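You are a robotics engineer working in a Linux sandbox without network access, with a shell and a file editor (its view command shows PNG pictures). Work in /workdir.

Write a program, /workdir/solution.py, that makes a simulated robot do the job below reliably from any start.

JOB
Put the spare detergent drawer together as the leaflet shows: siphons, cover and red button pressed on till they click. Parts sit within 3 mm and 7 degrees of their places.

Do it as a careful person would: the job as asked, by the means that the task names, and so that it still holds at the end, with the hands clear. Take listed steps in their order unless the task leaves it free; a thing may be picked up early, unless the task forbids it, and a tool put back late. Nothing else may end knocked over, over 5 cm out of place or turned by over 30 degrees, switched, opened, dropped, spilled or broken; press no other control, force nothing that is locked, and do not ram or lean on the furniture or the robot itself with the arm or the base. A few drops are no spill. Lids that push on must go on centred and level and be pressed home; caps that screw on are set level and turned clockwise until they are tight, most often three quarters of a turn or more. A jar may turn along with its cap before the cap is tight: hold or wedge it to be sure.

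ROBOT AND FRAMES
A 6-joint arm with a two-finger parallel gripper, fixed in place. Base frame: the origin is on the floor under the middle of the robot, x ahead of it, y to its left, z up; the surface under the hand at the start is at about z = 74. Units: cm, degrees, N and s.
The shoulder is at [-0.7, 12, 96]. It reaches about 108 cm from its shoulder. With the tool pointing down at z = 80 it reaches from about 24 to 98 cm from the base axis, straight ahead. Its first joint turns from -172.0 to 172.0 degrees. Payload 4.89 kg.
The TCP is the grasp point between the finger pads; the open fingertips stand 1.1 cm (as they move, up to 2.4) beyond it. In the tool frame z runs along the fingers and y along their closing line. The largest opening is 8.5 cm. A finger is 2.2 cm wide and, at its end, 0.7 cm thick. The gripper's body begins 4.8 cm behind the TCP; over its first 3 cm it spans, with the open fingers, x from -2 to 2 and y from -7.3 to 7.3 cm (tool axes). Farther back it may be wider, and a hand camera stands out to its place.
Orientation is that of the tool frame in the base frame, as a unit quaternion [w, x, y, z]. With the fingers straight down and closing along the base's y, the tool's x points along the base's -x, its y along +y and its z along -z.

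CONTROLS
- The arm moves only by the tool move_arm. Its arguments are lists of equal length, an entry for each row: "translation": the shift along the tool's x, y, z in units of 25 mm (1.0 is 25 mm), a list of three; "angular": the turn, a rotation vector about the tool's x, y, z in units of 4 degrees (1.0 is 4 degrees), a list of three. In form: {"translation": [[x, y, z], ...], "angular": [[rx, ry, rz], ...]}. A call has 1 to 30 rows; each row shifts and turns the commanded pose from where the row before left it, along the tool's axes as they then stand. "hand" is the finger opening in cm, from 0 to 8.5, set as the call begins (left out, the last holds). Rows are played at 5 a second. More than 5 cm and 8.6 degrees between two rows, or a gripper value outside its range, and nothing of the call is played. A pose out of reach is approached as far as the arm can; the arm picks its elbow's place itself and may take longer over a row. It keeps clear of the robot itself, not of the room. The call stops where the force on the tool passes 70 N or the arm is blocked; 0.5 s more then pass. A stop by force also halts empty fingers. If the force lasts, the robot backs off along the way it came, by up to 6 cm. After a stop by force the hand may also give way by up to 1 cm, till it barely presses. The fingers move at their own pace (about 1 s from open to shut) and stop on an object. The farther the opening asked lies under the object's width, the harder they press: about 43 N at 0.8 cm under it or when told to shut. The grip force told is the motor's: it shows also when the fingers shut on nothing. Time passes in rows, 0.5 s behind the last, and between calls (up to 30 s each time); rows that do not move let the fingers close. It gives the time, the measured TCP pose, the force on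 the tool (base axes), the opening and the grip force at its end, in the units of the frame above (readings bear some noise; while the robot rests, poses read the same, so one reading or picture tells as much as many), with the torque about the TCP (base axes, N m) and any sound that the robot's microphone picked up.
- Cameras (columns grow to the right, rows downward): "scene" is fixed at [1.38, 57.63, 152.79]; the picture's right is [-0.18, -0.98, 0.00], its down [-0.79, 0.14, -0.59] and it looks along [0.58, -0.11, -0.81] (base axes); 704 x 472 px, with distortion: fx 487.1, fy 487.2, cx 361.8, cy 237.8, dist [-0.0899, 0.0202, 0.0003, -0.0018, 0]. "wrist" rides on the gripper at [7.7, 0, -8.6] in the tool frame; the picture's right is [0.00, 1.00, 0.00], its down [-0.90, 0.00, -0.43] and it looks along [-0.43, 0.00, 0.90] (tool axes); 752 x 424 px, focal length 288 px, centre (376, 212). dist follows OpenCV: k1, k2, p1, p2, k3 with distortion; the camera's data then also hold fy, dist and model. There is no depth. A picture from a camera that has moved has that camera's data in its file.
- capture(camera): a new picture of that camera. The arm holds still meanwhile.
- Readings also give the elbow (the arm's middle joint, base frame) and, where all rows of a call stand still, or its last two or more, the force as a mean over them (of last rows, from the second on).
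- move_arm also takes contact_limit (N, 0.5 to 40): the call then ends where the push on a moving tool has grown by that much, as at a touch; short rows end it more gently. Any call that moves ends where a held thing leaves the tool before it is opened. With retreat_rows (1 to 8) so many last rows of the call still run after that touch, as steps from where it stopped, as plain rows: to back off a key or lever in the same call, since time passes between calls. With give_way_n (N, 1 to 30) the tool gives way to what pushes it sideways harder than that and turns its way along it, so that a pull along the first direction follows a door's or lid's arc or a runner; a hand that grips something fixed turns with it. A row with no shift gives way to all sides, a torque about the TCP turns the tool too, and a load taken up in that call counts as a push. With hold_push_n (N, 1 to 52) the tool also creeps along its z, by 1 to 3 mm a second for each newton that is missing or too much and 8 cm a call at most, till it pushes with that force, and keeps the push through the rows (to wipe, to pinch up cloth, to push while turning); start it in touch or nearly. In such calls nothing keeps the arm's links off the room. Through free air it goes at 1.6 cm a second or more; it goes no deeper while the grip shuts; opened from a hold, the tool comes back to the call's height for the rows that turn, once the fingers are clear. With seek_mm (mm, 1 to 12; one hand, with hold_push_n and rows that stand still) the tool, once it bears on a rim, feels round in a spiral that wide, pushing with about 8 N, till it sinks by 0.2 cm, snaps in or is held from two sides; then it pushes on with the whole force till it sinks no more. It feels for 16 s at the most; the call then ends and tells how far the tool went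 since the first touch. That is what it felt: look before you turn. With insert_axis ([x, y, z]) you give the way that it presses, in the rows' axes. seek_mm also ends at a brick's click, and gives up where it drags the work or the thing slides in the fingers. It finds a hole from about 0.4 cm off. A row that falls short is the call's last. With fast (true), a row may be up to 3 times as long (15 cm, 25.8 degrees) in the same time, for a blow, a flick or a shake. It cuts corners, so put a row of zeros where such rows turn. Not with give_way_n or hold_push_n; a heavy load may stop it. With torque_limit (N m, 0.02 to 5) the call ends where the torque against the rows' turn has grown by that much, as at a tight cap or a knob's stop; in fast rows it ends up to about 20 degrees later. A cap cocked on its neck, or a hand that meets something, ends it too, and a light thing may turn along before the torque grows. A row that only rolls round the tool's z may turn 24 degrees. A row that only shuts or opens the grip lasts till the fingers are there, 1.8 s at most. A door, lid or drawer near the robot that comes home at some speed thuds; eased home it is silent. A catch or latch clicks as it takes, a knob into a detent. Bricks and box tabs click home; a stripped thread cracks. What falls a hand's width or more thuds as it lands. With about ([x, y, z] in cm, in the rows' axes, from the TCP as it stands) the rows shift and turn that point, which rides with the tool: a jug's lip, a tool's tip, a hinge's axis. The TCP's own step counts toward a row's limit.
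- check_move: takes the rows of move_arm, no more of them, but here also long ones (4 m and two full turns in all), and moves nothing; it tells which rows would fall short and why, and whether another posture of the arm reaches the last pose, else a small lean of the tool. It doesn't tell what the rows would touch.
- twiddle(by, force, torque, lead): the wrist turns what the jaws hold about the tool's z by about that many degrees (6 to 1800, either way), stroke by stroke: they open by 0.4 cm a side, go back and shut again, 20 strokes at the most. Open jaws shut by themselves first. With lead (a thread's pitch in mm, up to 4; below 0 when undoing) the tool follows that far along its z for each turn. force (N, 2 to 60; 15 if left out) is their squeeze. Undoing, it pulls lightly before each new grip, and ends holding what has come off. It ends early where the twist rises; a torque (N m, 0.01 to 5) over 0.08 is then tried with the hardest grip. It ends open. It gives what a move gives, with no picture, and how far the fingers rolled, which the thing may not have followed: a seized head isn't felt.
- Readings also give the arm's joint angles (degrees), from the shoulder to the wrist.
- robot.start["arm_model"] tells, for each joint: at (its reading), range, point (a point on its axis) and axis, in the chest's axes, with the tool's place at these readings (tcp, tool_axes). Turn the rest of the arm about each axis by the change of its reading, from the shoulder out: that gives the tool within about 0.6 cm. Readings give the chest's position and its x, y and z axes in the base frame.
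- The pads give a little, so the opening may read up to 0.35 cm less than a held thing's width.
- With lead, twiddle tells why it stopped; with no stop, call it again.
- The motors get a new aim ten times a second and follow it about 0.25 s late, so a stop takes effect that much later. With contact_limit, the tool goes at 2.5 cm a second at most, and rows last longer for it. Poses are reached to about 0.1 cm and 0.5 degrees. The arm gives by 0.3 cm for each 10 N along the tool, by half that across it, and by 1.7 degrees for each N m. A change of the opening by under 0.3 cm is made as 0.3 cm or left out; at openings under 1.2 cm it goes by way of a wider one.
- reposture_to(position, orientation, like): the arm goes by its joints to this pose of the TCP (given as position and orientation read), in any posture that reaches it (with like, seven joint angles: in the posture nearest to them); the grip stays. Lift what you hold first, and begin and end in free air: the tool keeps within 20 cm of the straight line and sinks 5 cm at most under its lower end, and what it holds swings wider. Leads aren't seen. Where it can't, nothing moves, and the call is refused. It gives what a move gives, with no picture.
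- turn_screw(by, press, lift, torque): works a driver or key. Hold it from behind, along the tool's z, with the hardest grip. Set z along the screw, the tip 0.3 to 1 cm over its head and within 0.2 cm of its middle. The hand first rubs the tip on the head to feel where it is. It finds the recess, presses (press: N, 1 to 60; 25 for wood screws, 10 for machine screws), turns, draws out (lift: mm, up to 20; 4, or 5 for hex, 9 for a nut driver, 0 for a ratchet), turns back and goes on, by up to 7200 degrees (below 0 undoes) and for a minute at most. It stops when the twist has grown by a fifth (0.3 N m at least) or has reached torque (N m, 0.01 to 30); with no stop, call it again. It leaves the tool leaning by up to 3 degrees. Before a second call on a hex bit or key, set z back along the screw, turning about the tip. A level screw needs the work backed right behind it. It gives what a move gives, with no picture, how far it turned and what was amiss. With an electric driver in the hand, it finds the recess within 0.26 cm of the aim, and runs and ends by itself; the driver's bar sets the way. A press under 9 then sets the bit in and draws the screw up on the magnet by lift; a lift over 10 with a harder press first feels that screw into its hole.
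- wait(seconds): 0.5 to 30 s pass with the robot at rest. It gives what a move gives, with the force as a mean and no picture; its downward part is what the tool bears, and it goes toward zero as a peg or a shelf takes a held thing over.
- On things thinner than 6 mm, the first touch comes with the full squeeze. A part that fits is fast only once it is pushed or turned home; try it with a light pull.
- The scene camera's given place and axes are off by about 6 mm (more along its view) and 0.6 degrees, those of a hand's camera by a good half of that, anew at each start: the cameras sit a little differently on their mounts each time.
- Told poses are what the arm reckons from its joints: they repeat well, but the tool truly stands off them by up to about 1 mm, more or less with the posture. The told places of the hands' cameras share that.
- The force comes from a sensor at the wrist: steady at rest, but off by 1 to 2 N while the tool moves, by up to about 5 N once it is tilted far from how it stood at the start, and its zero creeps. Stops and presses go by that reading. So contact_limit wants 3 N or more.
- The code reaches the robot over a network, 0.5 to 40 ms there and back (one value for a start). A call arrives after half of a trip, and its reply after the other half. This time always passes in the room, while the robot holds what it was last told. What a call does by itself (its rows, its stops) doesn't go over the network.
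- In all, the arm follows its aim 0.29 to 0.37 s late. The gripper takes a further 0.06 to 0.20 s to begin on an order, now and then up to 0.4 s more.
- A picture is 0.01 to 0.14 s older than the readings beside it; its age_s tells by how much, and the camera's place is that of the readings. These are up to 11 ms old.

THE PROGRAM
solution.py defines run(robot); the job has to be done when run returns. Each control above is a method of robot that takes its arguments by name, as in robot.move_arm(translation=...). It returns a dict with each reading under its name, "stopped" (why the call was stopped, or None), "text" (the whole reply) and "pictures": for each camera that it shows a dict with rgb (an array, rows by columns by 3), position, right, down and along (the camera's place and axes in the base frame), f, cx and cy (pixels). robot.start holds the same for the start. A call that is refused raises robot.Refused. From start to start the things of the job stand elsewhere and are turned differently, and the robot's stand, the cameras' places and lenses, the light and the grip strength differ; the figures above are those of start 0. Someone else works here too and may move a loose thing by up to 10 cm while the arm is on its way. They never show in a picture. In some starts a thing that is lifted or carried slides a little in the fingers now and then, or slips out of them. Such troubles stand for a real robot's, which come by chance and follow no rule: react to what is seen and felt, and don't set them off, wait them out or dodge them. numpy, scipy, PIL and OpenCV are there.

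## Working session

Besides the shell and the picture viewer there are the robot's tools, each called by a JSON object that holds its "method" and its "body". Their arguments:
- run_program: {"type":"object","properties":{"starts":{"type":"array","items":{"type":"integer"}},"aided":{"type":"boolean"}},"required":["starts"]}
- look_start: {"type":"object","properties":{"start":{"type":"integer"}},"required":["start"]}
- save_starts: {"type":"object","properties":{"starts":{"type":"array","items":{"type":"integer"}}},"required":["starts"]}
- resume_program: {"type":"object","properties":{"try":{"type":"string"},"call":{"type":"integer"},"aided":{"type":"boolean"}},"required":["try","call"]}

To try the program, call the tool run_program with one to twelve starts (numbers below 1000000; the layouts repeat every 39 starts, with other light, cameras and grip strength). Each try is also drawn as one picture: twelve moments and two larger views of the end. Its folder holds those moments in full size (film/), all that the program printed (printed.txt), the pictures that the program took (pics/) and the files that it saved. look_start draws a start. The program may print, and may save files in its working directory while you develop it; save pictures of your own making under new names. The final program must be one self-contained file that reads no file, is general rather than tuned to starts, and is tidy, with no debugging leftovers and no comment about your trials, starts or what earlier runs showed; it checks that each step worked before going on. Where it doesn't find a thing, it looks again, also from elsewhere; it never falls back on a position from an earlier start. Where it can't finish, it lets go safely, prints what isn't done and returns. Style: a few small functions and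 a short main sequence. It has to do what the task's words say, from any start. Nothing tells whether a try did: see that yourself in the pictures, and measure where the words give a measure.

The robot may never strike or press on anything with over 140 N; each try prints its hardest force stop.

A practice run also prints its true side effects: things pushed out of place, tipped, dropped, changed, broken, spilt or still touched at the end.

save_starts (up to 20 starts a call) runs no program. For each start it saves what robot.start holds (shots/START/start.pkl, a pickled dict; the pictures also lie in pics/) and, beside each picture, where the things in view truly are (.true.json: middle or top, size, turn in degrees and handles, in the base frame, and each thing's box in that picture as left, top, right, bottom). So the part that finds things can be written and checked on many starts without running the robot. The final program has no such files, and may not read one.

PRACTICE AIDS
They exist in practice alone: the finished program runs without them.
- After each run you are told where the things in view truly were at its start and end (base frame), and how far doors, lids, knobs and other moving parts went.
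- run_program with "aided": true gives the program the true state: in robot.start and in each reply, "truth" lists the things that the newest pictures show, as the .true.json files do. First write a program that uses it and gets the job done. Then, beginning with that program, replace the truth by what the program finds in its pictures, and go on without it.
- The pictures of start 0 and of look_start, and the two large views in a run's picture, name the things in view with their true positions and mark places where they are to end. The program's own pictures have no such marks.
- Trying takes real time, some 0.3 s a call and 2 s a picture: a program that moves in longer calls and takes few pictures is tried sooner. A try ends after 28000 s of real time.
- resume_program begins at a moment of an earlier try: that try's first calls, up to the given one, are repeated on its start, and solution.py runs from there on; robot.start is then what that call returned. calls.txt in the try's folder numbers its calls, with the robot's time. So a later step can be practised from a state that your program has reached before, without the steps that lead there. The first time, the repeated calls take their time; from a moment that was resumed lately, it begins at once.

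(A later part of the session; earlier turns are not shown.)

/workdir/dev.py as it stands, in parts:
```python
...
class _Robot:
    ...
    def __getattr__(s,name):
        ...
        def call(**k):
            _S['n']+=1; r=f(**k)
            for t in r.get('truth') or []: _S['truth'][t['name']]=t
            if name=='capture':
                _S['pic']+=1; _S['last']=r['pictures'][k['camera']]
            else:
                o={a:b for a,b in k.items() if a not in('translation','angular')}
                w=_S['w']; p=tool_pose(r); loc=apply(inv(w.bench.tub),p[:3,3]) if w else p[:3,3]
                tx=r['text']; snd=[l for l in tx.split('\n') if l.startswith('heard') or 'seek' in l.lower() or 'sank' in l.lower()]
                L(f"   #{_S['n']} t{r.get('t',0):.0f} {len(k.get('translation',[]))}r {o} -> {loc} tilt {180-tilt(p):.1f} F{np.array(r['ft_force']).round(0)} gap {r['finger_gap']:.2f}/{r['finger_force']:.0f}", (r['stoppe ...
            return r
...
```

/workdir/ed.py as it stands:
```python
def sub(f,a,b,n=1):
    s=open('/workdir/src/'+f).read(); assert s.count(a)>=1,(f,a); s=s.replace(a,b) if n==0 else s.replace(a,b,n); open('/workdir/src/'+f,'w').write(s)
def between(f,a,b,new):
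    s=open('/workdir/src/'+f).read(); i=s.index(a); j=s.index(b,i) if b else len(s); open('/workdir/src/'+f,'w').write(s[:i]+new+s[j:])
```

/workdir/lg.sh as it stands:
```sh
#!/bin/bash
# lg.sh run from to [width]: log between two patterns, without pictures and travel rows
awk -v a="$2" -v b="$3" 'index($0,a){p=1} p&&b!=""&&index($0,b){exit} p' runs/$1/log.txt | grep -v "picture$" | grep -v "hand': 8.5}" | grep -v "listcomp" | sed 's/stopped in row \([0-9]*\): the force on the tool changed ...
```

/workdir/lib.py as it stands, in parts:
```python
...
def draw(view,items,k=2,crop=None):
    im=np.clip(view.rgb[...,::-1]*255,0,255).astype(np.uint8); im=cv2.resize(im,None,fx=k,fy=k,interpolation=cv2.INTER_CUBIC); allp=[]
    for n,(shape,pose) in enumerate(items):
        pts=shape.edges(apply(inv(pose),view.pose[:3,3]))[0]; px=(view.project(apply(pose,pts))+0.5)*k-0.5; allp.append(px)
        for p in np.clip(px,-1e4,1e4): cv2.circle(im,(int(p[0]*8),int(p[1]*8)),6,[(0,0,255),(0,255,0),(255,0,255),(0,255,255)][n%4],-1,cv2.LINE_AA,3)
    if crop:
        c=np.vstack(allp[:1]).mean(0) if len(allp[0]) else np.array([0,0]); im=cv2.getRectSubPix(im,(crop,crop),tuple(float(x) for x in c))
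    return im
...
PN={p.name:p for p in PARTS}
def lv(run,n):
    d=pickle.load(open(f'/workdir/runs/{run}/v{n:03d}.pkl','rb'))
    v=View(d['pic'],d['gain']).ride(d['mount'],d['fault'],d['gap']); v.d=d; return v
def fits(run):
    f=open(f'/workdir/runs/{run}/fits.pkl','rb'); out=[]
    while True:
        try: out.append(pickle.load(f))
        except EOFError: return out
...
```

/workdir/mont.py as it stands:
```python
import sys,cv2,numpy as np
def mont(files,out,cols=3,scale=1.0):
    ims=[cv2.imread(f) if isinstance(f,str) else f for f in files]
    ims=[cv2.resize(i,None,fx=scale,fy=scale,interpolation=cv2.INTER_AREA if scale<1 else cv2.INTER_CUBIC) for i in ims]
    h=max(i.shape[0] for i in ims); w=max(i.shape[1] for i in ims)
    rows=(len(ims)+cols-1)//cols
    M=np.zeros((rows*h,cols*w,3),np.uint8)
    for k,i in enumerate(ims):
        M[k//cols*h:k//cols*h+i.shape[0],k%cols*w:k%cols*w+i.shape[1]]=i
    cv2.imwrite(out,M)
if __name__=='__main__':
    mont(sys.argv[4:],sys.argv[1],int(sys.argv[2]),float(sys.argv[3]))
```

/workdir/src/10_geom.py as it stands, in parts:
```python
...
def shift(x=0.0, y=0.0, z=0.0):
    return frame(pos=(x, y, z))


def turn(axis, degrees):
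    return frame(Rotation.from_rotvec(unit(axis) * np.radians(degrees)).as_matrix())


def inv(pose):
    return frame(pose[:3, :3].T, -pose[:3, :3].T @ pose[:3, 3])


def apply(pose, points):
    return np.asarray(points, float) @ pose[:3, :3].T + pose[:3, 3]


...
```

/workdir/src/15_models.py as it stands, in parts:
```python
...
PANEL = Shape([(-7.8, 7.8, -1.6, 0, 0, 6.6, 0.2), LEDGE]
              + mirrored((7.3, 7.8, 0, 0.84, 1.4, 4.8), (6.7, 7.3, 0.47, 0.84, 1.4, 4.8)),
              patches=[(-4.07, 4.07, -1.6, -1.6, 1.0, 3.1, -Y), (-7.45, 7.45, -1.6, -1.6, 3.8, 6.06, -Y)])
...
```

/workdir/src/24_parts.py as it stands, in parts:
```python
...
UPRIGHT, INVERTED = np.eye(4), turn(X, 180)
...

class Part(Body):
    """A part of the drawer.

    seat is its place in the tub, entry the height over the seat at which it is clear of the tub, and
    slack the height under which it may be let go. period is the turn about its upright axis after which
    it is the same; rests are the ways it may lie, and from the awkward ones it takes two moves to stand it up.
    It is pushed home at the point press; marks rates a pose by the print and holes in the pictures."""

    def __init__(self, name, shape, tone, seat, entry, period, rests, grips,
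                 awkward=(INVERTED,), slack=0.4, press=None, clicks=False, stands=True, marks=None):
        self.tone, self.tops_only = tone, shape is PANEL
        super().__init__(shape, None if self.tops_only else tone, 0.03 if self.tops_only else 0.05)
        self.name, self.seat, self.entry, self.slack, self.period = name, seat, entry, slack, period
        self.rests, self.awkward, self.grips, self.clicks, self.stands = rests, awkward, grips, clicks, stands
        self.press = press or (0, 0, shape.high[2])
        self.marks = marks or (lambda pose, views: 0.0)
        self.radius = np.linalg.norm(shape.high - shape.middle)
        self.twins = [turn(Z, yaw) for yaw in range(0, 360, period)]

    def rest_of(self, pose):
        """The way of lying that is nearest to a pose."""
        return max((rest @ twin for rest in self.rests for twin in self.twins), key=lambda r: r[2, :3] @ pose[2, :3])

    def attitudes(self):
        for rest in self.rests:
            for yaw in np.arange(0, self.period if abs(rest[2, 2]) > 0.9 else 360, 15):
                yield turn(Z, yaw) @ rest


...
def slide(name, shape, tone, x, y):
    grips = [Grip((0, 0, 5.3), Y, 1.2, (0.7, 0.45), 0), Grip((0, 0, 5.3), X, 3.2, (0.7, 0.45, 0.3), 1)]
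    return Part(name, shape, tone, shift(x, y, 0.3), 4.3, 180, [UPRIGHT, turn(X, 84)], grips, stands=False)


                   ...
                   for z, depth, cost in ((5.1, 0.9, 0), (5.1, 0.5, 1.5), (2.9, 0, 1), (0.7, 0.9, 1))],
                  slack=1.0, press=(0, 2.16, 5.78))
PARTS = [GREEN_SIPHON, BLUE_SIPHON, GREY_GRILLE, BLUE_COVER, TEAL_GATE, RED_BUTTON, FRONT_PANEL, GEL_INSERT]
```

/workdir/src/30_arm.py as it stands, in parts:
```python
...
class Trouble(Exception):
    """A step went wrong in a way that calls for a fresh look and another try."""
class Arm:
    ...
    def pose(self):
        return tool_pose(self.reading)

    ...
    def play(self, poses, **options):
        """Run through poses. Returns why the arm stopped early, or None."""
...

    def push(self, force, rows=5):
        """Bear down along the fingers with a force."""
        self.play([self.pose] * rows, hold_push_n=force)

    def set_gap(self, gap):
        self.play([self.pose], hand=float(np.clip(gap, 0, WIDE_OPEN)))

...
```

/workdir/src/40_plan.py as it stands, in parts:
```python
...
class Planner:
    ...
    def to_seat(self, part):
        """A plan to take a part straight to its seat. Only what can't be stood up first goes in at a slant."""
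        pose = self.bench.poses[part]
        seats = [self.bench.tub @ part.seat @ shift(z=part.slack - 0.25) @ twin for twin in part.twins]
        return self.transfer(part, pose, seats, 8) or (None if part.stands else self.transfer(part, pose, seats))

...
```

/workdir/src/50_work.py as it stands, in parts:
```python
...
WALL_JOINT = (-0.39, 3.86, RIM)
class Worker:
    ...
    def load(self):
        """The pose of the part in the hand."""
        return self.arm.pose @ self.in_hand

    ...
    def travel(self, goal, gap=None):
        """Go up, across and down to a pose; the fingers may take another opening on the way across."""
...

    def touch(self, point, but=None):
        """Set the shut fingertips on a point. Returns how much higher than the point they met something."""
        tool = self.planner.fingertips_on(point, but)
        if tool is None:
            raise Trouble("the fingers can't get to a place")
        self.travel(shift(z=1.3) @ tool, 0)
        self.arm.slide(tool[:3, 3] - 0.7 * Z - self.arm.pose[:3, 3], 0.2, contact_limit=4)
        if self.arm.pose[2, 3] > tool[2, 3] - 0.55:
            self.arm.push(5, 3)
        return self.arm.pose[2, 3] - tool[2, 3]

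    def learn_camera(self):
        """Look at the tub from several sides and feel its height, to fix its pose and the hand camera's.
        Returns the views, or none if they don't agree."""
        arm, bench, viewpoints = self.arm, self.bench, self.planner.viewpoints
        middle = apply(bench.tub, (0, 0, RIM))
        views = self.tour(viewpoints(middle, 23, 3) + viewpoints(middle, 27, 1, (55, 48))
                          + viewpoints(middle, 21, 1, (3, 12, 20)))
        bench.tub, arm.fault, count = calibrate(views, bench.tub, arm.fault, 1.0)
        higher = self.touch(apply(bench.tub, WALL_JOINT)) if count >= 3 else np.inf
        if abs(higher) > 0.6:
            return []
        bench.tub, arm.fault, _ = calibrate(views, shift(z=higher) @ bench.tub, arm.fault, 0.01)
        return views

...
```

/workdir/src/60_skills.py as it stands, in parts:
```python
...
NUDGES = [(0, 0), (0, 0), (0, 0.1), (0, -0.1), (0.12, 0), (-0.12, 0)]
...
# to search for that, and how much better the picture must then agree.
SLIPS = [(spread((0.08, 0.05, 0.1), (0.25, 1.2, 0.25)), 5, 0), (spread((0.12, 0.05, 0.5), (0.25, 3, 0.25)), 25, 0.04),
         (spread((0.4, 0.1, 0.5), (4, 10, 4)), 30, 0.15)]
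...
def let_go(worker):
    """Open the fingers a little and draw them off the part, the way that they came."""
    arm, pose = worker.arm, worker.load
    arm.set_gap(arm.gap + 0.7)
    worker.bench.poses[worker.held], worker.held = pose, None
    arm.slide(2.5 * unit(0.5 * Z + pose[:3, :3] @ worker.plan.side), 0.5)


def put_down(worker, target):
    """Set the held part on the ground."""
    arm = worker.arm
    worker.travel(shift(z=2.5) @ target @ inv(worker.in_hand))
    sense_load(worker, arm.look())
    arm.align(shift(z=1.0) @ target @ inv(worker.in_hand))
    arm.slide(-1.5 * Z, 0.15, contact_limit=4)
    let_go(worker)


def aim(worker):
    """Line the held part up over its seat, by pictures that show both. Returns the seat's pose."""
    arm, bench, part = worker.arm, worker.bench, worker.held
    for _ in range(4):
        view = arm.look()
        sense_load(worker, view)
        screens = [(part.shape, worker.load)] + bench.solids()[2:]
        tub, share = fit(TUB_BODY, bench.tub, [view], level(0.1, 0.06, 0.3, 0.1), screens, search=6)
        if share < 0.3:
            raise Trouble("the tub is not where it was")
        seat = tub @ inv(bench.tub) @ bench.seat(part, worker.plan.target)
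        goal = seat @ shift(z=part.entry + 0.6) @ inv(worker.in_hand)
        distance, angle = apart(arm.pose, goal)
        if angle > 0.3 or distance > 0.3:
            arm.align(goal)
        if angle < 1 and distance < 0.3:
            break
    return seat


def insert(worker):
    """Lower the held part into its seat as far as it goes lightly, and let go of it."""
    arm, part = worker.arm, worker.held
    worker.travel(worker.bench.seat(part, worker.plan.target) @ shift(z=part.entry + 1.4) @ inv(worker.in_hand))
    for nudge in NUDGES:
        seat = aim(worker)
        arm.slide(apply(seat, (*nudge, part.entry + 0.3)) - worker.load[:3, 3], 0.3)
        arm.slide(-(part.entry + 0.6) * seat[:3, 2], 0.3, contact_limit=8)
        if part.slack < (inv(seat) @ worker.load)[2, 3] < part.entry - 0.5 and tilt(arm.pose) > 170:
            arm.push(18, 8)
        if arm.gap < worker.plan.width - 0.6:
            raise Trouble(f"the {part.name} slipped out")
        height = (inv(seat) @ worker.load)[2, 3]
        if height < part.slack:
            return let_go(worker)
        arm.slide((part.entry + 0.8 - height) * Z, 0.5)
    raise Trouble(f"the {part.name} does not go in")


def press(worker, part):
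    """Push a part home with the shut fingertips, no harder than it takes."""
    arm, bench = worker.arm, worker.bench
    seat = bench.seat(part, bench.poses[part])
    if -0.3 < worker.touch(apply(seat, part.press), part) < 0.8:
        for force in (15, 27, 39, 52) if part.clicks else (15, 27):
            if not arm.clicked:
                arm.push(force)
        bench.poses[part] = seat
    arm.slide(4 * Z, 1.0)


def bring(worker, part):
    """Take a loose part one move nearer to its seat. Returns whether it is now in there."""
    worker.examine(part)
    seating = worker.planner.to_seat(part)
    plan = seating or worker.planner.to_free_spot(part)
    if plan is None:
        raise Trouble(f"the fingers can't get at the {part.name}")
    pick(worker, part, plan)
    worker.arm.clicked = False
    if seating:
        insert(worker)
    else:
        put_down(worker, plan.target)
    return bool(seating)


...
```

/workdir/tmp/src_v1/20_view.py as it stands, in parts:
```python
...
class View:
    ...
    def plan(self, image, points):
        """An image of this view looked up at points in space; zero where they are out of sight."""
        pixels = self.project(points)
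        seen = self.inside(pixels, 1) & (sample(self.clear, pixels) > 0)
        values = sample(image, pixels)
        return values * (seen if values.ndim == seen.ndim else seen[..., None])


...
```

```bash
cd /workdir && ./lg.sh 013_start18 "INSTALL grey" "INSTALL siph" | sed -n 9,40p; for s in 5 16 18; do grep -B6 "in hand" runs/013_start$s/log.txt | grep "picture\|listcomp" | head -8 | cut -c1-130; done
```

```text
   #158 t324 4r {} -> [25.01 -7.28 10.67] tilt 1.2 F[-1. -0.  0.] gap 2.55/0  
   #159 t326 8r cl7 -> [24.89 -7.4   7.11] tilt 1.2 F[-0. -0.  0.] gap 2.55/0  
   #160 t327 1r h0.19 -> [24.89 -7.4   7.12] tilt 1.2 F[ 0. -0.  0.] gap 1.19/41  
   #161 t329 7r {} -> [24.87 -7.43 14.76] tilt 1.2 F[ 0. -0. -0.] gap 1.19/40  
INSERT
   #162 t332 10r {} -> [ 2.96  6.17 14.75] tilt 0.4 F[ 0. -0. -0.] gap 1.19/40  
   #163 t333 3r cl8 -> [ 2.97  6.12 12.98] tilt 0.4 F[-0.  0.  0.] gap 1.19/41  
  in hand [-0.08  0.01 -0.02] [-0.2 -0.5  0.1] vs truth [-0.03 -0.02  0.12] tilt 1
  fit[aim] tub share 0.90 moved [-0.08 -0.02  0.07] [ 0. -0.  0.] 
   #165 t335 4r {} -> [ 2.9   6.03 12.27] tilt 0.6 F[-0.  0. -0.] gap 1.19/40  
  in hand [-0.07  0.01  0.02] [-0.2 -0.4  0.1] vs truth [-0.02 -0.    0.06] tilt 0
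  fit[aim] tub share 0.90 moved [-0.08 -0.02  0.05] [ 0. -0. -0.] 
   #167 t336 1r {} -> [ 2.9   6.11 12.04] tilt 0.6 F[-0.  0. -0.] gap 1.19/41  
   #168 t340 17r cl8 -> [2.85 6.11 8.06] tilt 0.3 F[-0.  0.  0.] gap 1.19/40 touch r17
   #169 t342 8r {'hold_push_n': 18} -> [2.83 6.17 8.01] tilt 0.1 F[-5. -0. 18.] gap 1.19/41  
   #170 t345 9r {} -> [ 2.92  6.12 11.46] tilt 0.5 F[ 0.  0. -0.] gap 1.19/41  
  in hand [-0.02 -0.01  0.1 ] [ 0.2  0.1 -0.1] vs truth [-0.12  0.07  0.48] tilt 1
  fit[aim] tub share 0.90 moved [-0.06 -0.01  0.06] [ 0. -0. -0.] 
   #172 t346 4r {} -> [ 2.97  6.12 12.4 ] tilt 0.3 F[-0. -0. -0.] gap 1.19/41  
  in hand [ 0.04 -0.01  0.28] [ 0.1  0.4 -0. ] vs truth [-0.19  0.09  0.34] tilt 0
  fit[aim] tub share 0.90 moved [-0.04 -0.01  0.06] [ 0.  -0.  -0.2] 
   #174 t348 4r {} -> [ 3.09  6.05 12.52] tilt 0.6 F[-0. -0. -0.] gap 1.19/41  
   #175 t349 1r {} -> [ 2.99  6.13 12.34] tilt 0.6 F[-0.  0.  0.] gap 1.19/41  
   #176 t350 17r cl8 -> [ 2.98  6.14 12.14] tilt 0.6 F[ 0. -1.  0.] gap 1.19/41 touch r4
   #177 t351 2r {} -> [ 2.97  6.15 12.78] tilt 0.6 F[-0. -0. -1.] gap 1.19/41  
  in hand [ 0.01 -0.01  0.33] [ 0.2  0.4 -0.1] vs truth [-0.14  0.15  0.27] tilt 1
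  fit[aim] tub share 0.90 moved [-0.03 -0.    0.06] [ 0.  -0.  -0.2] 
   #179 t353 4r {} -> [ 3.07  6.15 12.6 ] tilt 0.4 F[-0. -0. -0.] gap 1.19/40  
   #180 t354 2r {} -> [ 3.07  5.95 12.35] tilt 0.4 F[-0. -0. -0.] gap 1.19/41  
   #181 t355 17r cl8 -> [ 3.05  5.96 12.17] tilt 0.5 F[-0. -0.  0.] gap 1.19/41 touch r4
   #182 t356 2r {} -> [ 3.02  5.93 12.8 ] tilt 0.5 F[ 0.  0. -1.] gap 1.19/41  
  in hand [-0.03  0.    0.33] [ 0.2 -0.  -0. ] vs truth [-0.1   0.04  0.29] tilt 1
   #41 picture
   #60 picture
   #79 picture
   #81 picture
   #110 picture
   #131 picture
   #156 picture
   #158 picture
   #43 picture
   #62 picture
   #64 picture
   #93 picture
   #113 picture
   #138 picture
   #140 picture
   #167 picture
   #41 picture
   #61 picture
   #80 picture
   #82 picture
   #110 picture
   #129 picture
   #131 picture
   #164 picture
```

```bash
cd /workdir && ./lg.sh 013_start18 "INSTALL grey" "INSTALL siph" | sed -n 41,60p; python - <<'E'
from lib import *
ims=[]
for run,n in (('013_start5',60),('013_start16',43),('013_start18',61),('013_start18',164),('013_start18',171),('013_start18',178)):
    v=lv(run,n); ff=[f for f in fits(run) if n in f[1] and f[0]!='tub']; print(n,len(ff))
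    sh=PN[ff[0][0]].shape
    ims.append(draw(v,[(sh,ff[0][3]),(sh,ff[1][3])],3,620))
mont(ims,'tmp/a.png',3,1)
E
```

```text
  fit[aim] tub share 0.90 moved [-0.03 -0.02  0.08] [ 0.  -0.  -0.2] 
   #184 t358 4r {} -> [ 3.02  6.07 12.67] tilt 0.2 F[ 0.  0. -0.] gap 1.19/41  
   #185 t359 2r {} -> [ 3.04  6.26 12.29] tilt 0.2 F[ 0. -1.  0.] gap 1.19/40  
   #186 t360 17r cl8 -> [ 3.04  6.24 12.17] tilt 0.2 F[ 0. -0.  0.] gap 1.19/40 touch r4
   #187 t361 2r {} -> [ 3.01  6.24 12.82] tilt 0.2 F[ 0. -0.  0.] gap 1.19/41  
  in hand [-0.08  0.01  0.5 ] [ 0.2 -1.   0. ] vs truth [-0.06 -0.    0.04] tilt 1
  fit[aim] tub share 0.89 moved [-0.03 -0.01  0.03] [ 0.   0.  -0.2] 
   #189 t363 4r {} -> [ 2.97  6.14 12.76] tilt 0.8 F[-0. -0. -0.] gap 1.19/41  
   #190 t364 2r {} -> [ 2.78  6.04 12.44] tilt 0.8 F[-0. -0.  0.] gap 1.19/41  
   #191 t368 17r cl8 -> [2.76 6.11 8.01] tilt 0.8 F[-1. -1.  8.] gap 1.19/41  
LET_GO
   #192 t370 1r h1.89 -> [2.76 6.11 8.01] tilt 0.8 F[0. 0. 0.] gap 1.88/0  
   #193 t372 5r {} -> [ 2.76  6.05 10.01] tilt 0.8 F[-0. -0. -1.] gap 1.88/0  
  fit[inspect] tub share 0.83 moved [-0.11 -0.04  0.03] [-0.  -0.  -0.1] 
  fit[inspect] grey grille share 0.70 moved [0.05 0.26 0.1 ] [ 2.9  0.4 -0.5] vs truth [-0.14 -0.1   0.07] tilt 0
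  astray []
60 3
43 3
61 3
164 3
171 3
178 3
```

View /workdir/tmp/a.png

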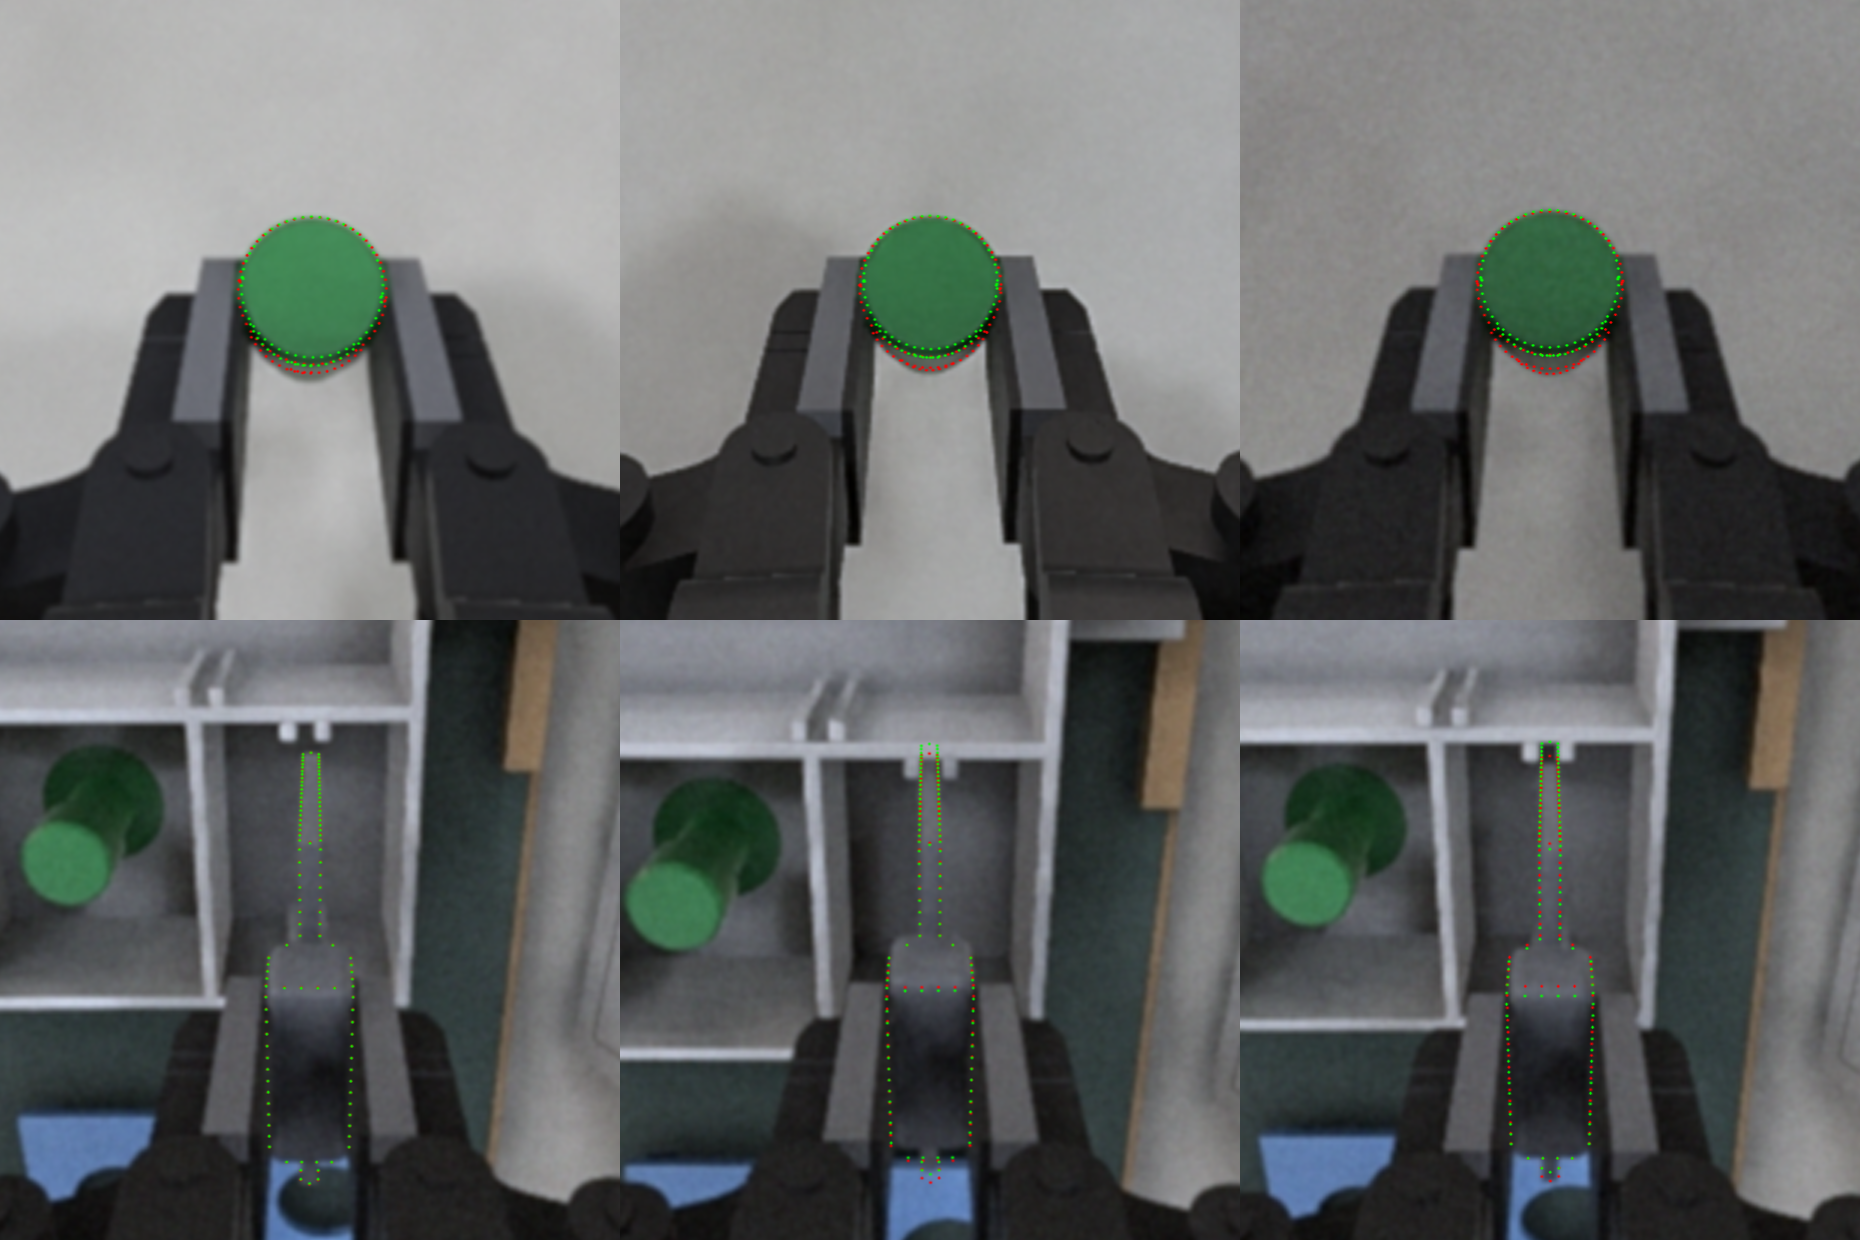

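```bash
cd /workdir && python - <<'E'
from ed import *
between('30_arm.py','    def push','    def set_gap','''    def push(self, force, rows=5, **options):
        """Bear straight down with a force."""
        self.play([self.pose] * rows, hold_push_n=force, **options)

    def seek(self):
        """Feel round for the opening on whose rim the held part stands, and sink into it."""
        self.push(10, seek_mm=4, insert_axis=(-self.pose[2, :3]).tolist())

''')
between('24_parts.py','class Part','    def rest_of','''class Part(Body):
    """A part of the drawer.

    seat is its place in the tub, entry the height over the seat at which it is clear of the tub, and
    short how far over the seat the fingers may have to let it go. period is the turn about its upright axis after
    which it is the same; rests are the ways it may lie, and from the awkward ones it takes two moves to stand it up.
    It is pushed home at the point press; marks rates a pose by the print and holes in the pictures."""

    def __init__(self, name, shape, tone, seat, entry, period, rests, grips,
                 awkward=(INVERTED,), short=0.15, press=None, clicks=False, stands=True, marks=None):
        self.tone, self.tops_only = tone, shape is PANEL
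        super().__init__(shape, None if self.tops_only else tone, 0.03 if self.tops_only else 0.05)
        self.name, self.seat, self.entry, self.short, self.period = name, seat, entry, short, period
        self.rests, self.awkward, self.grips, self.clicks, self.stands = rests, awkward, grips, clicks, stands
        self.press = press or (0, 0, shape.high[2])
        self.marks = marks or (lambda pose, views: 0.0)
        self.radius = np.linalg.norm(shape.high - shape.middle)
        self.engaged = min(0.62 * entry, 1.8)
        self.twins = [turn(Z, yaw) for yaw in range(0, 360, period)]

''')
sub('24_parts.py','slack=1.0','short=0.75')
sub('40_plan.py','part.slack - 0.25','part.short')
between('60_skills.py','def insert','def bring','''def insert(worker):
    """Lower the held part into its seat as far as it goes lightly, and let go of it."""
    arm, part = worker.arm, worker.held
    worker.travel(worker.bench.seat(part, worker.plan.target) @ shift(z=part.entry + 1.6) @ inv(worker.in_hand))
    for nudge in NUDGES:
        seat = aim(worker)

        def height():
            return (inv(seat) @ worker.load)[2, 3]

        if not arm.slide(apply(seat, (*nudge, part.entry + 0.5)) - worker.load[:3, 3], 0.4, contact_limit=8):
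            arm.slide(-(part.entry + 0.8) * seat[:3, 2], 0.3, contact_limit=8)
        if height() > part.engaged:
            arm.seek()
        if arm.gap < worker.plan.width - 0.6:
            raise Trouble(f"the {part.name} slipped out")
        if height() < part.engaged:
            return let_go(worker)
        worker.in_hand = inv(arm.pose) @ shift(z=min(0, part.entry - height())) @ worker.load
        arm.slide((part.entry + 1 - height()) * Z, 0.5)
    raise Trouble(f"the {part.name} does not go in")


def press(worker, part):
    """Push a part home with the shut fingertips, no harder than it takes."""
    arm, bench = worker.arm, worker.bench
    seat = bench.seat(part, bench.poses[part])
    if -0.3 < worker.touch(apply(seat, part.press), part.engaged + 0.7, part) < part.engaged + 0.1:
        for force in (15, 27, 39, 52) if part.clicks else (15, 27):
            if not arm.clicked:
                arm.push(force)
        bench.poses[part] = seat
    arm.slide(4 * Z, 1.0)


''')
sub('60_skills.py','shift(z=part.entry + 0.6)','shift(z=part.entry + 0.9)')
sub('60_skills.py','arm.slide(-1.5 * Z, 0.15, contact_limit=4)','arm.slide(-2.6 * Z, 0.15, contact_limit=4)')
sub('60_skills.py','25, 0.04)','25, 0.06)')
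sub('50_work.py','''    def touch(self, point, but=None):
        """Set the shut fingertips on a point. Returns''','''    def touch(self, point, start, but=None):
        """Set the shut fingertips on a point, from a height. Returns''')
sub('50_work.py','shift(z=1.3) @ tool, 0','shift(z=start) @ tool, 0')
sub('50_work.py','self.touch(apply(bench.tub, WALL_JOINT))','self.touch(apply(bench.tub, WALL_JOINT), 1.2)')
s=open('dev.py').read(); s=s.replace("' '.join(snd)[:200]","' '.join(snd)[:260]").replace("if l.startswith('heard') or","if l.startswith('heard') or 'first touch' in l or"); open('dev.py','w').write(s)
E
cat dev.py > x2.py; echo "NUDGES=[(0.22,0.2),(0,0),(0,0)]" >> x2.py; python build.py x2.py
```

```text
(no output)
```

{"method": "run_program", "body": {"starts": [1], "aided": true}}

```text
start 1: the program ran to its end; ended at 907 s after 449 calls; force stops 0; side effects: none; picture: runs/014_start1/film.png
truly, at the start (base frame, cm): teal liquid gate middle [49.6, 57.3, 78.0], turned -45.0 degrees; grey powder grille middle [75.0, 12.8, 78.0], turned -45.0 degrees; yellow gel insert middle [57.9, 48.3, 78.0], turned 108.0 degrees; drawer front panel middle [37.5, 33.6, 77.3], turned 129.0 degrees; blue siphon middle [48.4, 46.9, 76.0], turned -176.0 degrees; green siphon middle [64.8, 15.7, 76.0], turned 19.0 degrees; pale blue siphon cover middle [69.9, 24.0, 76.3], turned 123.0 degrees; red release button middle [80.8, 20.2, 76.3], turned -162.0 degrees
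truly, at the end (base frame, cm): teal liquid gate middle [49.6, 57.3, 78.0], turned -45.0 degrees; grey powder grille middle [61.9, 1.3, 74.4], turned 30.0 degrees; yellow gel insert middle [57.9, 48.3, 78.0], turned 108.0 degrees; drawer front panel middle [37.5, 33.6, 77.3], turned 129.0 degrees; blue siphon middle [61.1, 30.0, 77.5], turned -90.0 degrees; green siphon middle [65.4, 34.3, 77.5], turned -164.0 degrees; pale blue siphon cover middle [69.9, 24.0, 76.3], turned 123.0 degrees; red release button middle [80.8, 20.2, 76.3], turned -162.0 degrees; detergent drawer tub middle [63.6, 36.7, 77.4], turned -45.0 degrees; drawer work board middle [61.9, 35.0, 75.1], turned -45.0 degrees; drawer leaflet middle [82.5, 52.7, 87.3], turned -40.0 degrees
blue siphon: stopped in row 6: the held thing left the tool; the commanded pose is now the measured one; trying again
grey grille: the grey grille does not go in; trying again
not done: grey grille
astray: ['green siphon']
```

```bash
cd /workdir; wc -l src/*.py; cat lg.sh; cat dev.py; cat build.py
```

```text
  194 src/10_geom.py
   86 src/15_models.py
  106 src/20_view.py
  182 src/22_fit.py
  116 src/24_parts.py
  183 src/26_find.py
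  145 src/30_arm.py
  161 src/40_plan.py
  141 src/50_work.py
  196 src/60_skills.py
    7 src/90_main.py
 1517 total
#!/bin/bash
# lg.sh run from to [width]: log between two patterns, without pictures and travel rows
awk -v a="$2" -v b="$3" 'index($0,a){p=1} p&&b!=""&&index($0,b){exit} p' runs/$1/log.txt | grep -v "picture$" | grep -v "hand': 8.5}" | grep -v "listcomp" | sed 's/stopped in row \([0-9]*\): the force on the tool changed.*/touch r\1/; s/fit\[sense_load\].*//; s/{.contact_limit.: \([0-9]*\)}/cl\1/; s/{.hand.: \([0-9.]\{1,4\}\)[0-9]*}/h\1/' | grep -v '^ *$' | cut -c1-${4:-150}
# ---- development wrapper (not part of the solution)
import sys as _sys, pickle as _pickle, time as _time, traceback as _tb, os as _os
np.set_printoptions(precision=2,suppress=True,linewidth=170)
_LOG=open('log.txt','w'); _S={'n':0,'pic':0,'w':None,'truth':{},'t':0}
_TN={GREEN_SIPHON:'green siphon',BLUE_SIPHON:'blue siphon',GREY_GRILLE:'grey powder grille',BLUE_COVER:'pale blue siphon cover',TEAL_GATE:'teal liquid gate',RED_BUTTON:'red release button',FRONT_PANEL:'drawer front panel',GEL_INSERT:'yellow gel insert'}
def L(*a): print(*a,file=_LOG,flush=True)
def _tw(p):
    t=to_twist(p); return f'{t[:3]} {np.degrees(t[3:]).round(1)}'
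class _Robot:
    def __init__(s,r): s.r=r; s.start=r.start; s.Refused=r.Refused
    def __getattr__(s,name):
        f=getattr(s.r,name)
        def call(**k):
            _S['n']+=1; r=f(**k)
            for t in r.get('truth') or []: _S['truth'][t['name']]=t
            if name=='capture':
                _S['pic']+=1; _S['last']=r['pictures'][k['camera']]
            else:
                o={a:b for a,b in k.items() if a not in('translation','angular')}
                w=_S['w']; p=tool_pose(r); loc=apply(inv(w.bench.tub),p[:3,3]) if w else p[:3,3]
                tx=r['text']; snd=[l for l in tx.split('\n') if l.startswith('heard') or 'first touch' in l or 'seek' in l.lower() or 'sank' in l.lower()]
                L(f"   #{_S['n']} t{r.get('t',0):.0f} {len(k.get('translation',[]))}r {o} -> {loc} tilt {180-tilt(p):.1f} F{np.array(r['ft_force']).round(0)} gap {r['finger_gap']:.2f}/{r['finger_force']:.0f}", (r['stopped'] or '')[:70], ' '.join(snd)[:260])
            return r
        return call
def _wrap(owner,name,after=None):
    f=getattr(owner,name) if not isinstance(owner,dict) else owner[name]
    def g(*a,**k):
        if not after: L(name.upper(),*[x.name for x in a if isinstance(x,Part)])
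        r=f(*a,**k)
        if after: after(r,*a,**k)
        return r
    if isinstance(owner,dict): owner[name]=g
    else: setattr(owner,name,g)
def _look(v,arm):
    v.n=_S['n']; w=_S['w']
    _pickle.dump(dict(pic=_S['last'],gain=v.gain,mount=arm.mount,fault=arm.fault,gap=arm.gap,tool=arm.pose,tub=w and w.bench.tub,poses=w and {p.name:x for p,x in w.bench.poses.items()},held=w and w.held and (w.held.name,w.in_hand,w.plan.width),truth=dict(_S['truth'])),open(f'v{v.n:03d}.pkl','wb'))
    L(f'   #{v.n} picture')
def _vs(part,pose):
    t=_S['truth'].get(_TN[part])
    if not t or pose is None: return ''
    return f"vs truth {apply(pose,part.shape.middle)-t['centre']} tilt {t.get('tilt')}"
def _where(part,pose):
    if pose is None: return 'None'
    p=inv(_S['w'].bench.tub)@pose
    return f'{apply(p,part.shape.middle)} tilt {tilt(p):.1f} yaw {np.degrees(np.arctan2(p[1,0],p[0,0])):.0f} {_vs(part,pose)}'
_wrap(Arm,'look',_look)
_wrap(Worker,'__init__',lambda r,w,*a: _S.update(w=w))
_wrap(Bench,'locate',lambda r,b,part,*a: L(f'  locate {part.name} {r[1]:.2f}',_where(part,r[0])))
_wrap(Planner,'transfer',lambda r,pl,part,*a: L('  plan',part.name,r and f'w{r.width} open {r.opening:.1f} lean {180-tilt(r.source@r.grasp):.0f}->{180-tilt(r.target@r.grasp):.0f} tip {apply(r.grasp,(0,0,fingertip(r.width)))} side {r.source[:3,:3]@r.side} to {apply(inv(pl.bench.tub),r.target[:3,3])}'))
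_wrap(Worker,'touch',lambda r,*a: L(f'  touch {r:.2f}'))
_wrap(Worker,'inspect',lambda r,*a: L('  astray',[p.name for p in r]))
_wrap(globals(),'calibrate',lambda r,*a: L('  calibrate',r[0][:3,3],_tw(r[1]),r[2]))
_wrap(globals(),'sense_load',lambda r,w,*a: L('  in hand',_tw(w.in_hand@w.plan.grasp),_vs(w.held,w.load)))
_fit=fit
def fit(body,guess,views,*a,**k):
    r=_fit(body,guess,views,*a,**k); who=_sys._getframe(1).f_code.co_name
    if who not in('rate','calibrate','levelled','panel_marks'):
        L(f"  fit[{who}] {getattr(body,'name','tub')} share {r[1]:.2f} moved {_tw(inv(guess)@r[0])}",_vs(body,r[0]) if isinstance(body,Part) else '')
        _pickle.dump((getattr(body,'name','tub'),[getattr(v,'n',0) for v in views],guess,r[0]),open(f'fits.pkl','ab'))
    return r
for _n in ('pick','put_down','insert','press','let_go','install'): _wrap(globals(),_n)
_ti=Trouble.__init__
def _tinit(s,*a): L('TROUBLE',*a); _ti(s,*a)
Trouble.__init__=_tinit
_run=run
def run(robot):
    t0=_time.process_time()
    try: _run(_Robot(robot))
    except Exception: L(_tb.format_exc()); print(_tb.format_exc()[-600:])
    L('cpu',_time.process_time()-t0)
import glob,sys
def source(last='99'):
    return '\n\n'.join(open(f).read() for f in sorted(glob.glob('/workdir/src/*.py')) if f.split('/')[-1][:2]<=last)
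if __name__=='__main__':
    s=source()
    if len(sys.argv)>1: s+='\n\n'+open(sys.argv[1]).read()
    open('/workdir/solution.py','w').write(s)
```

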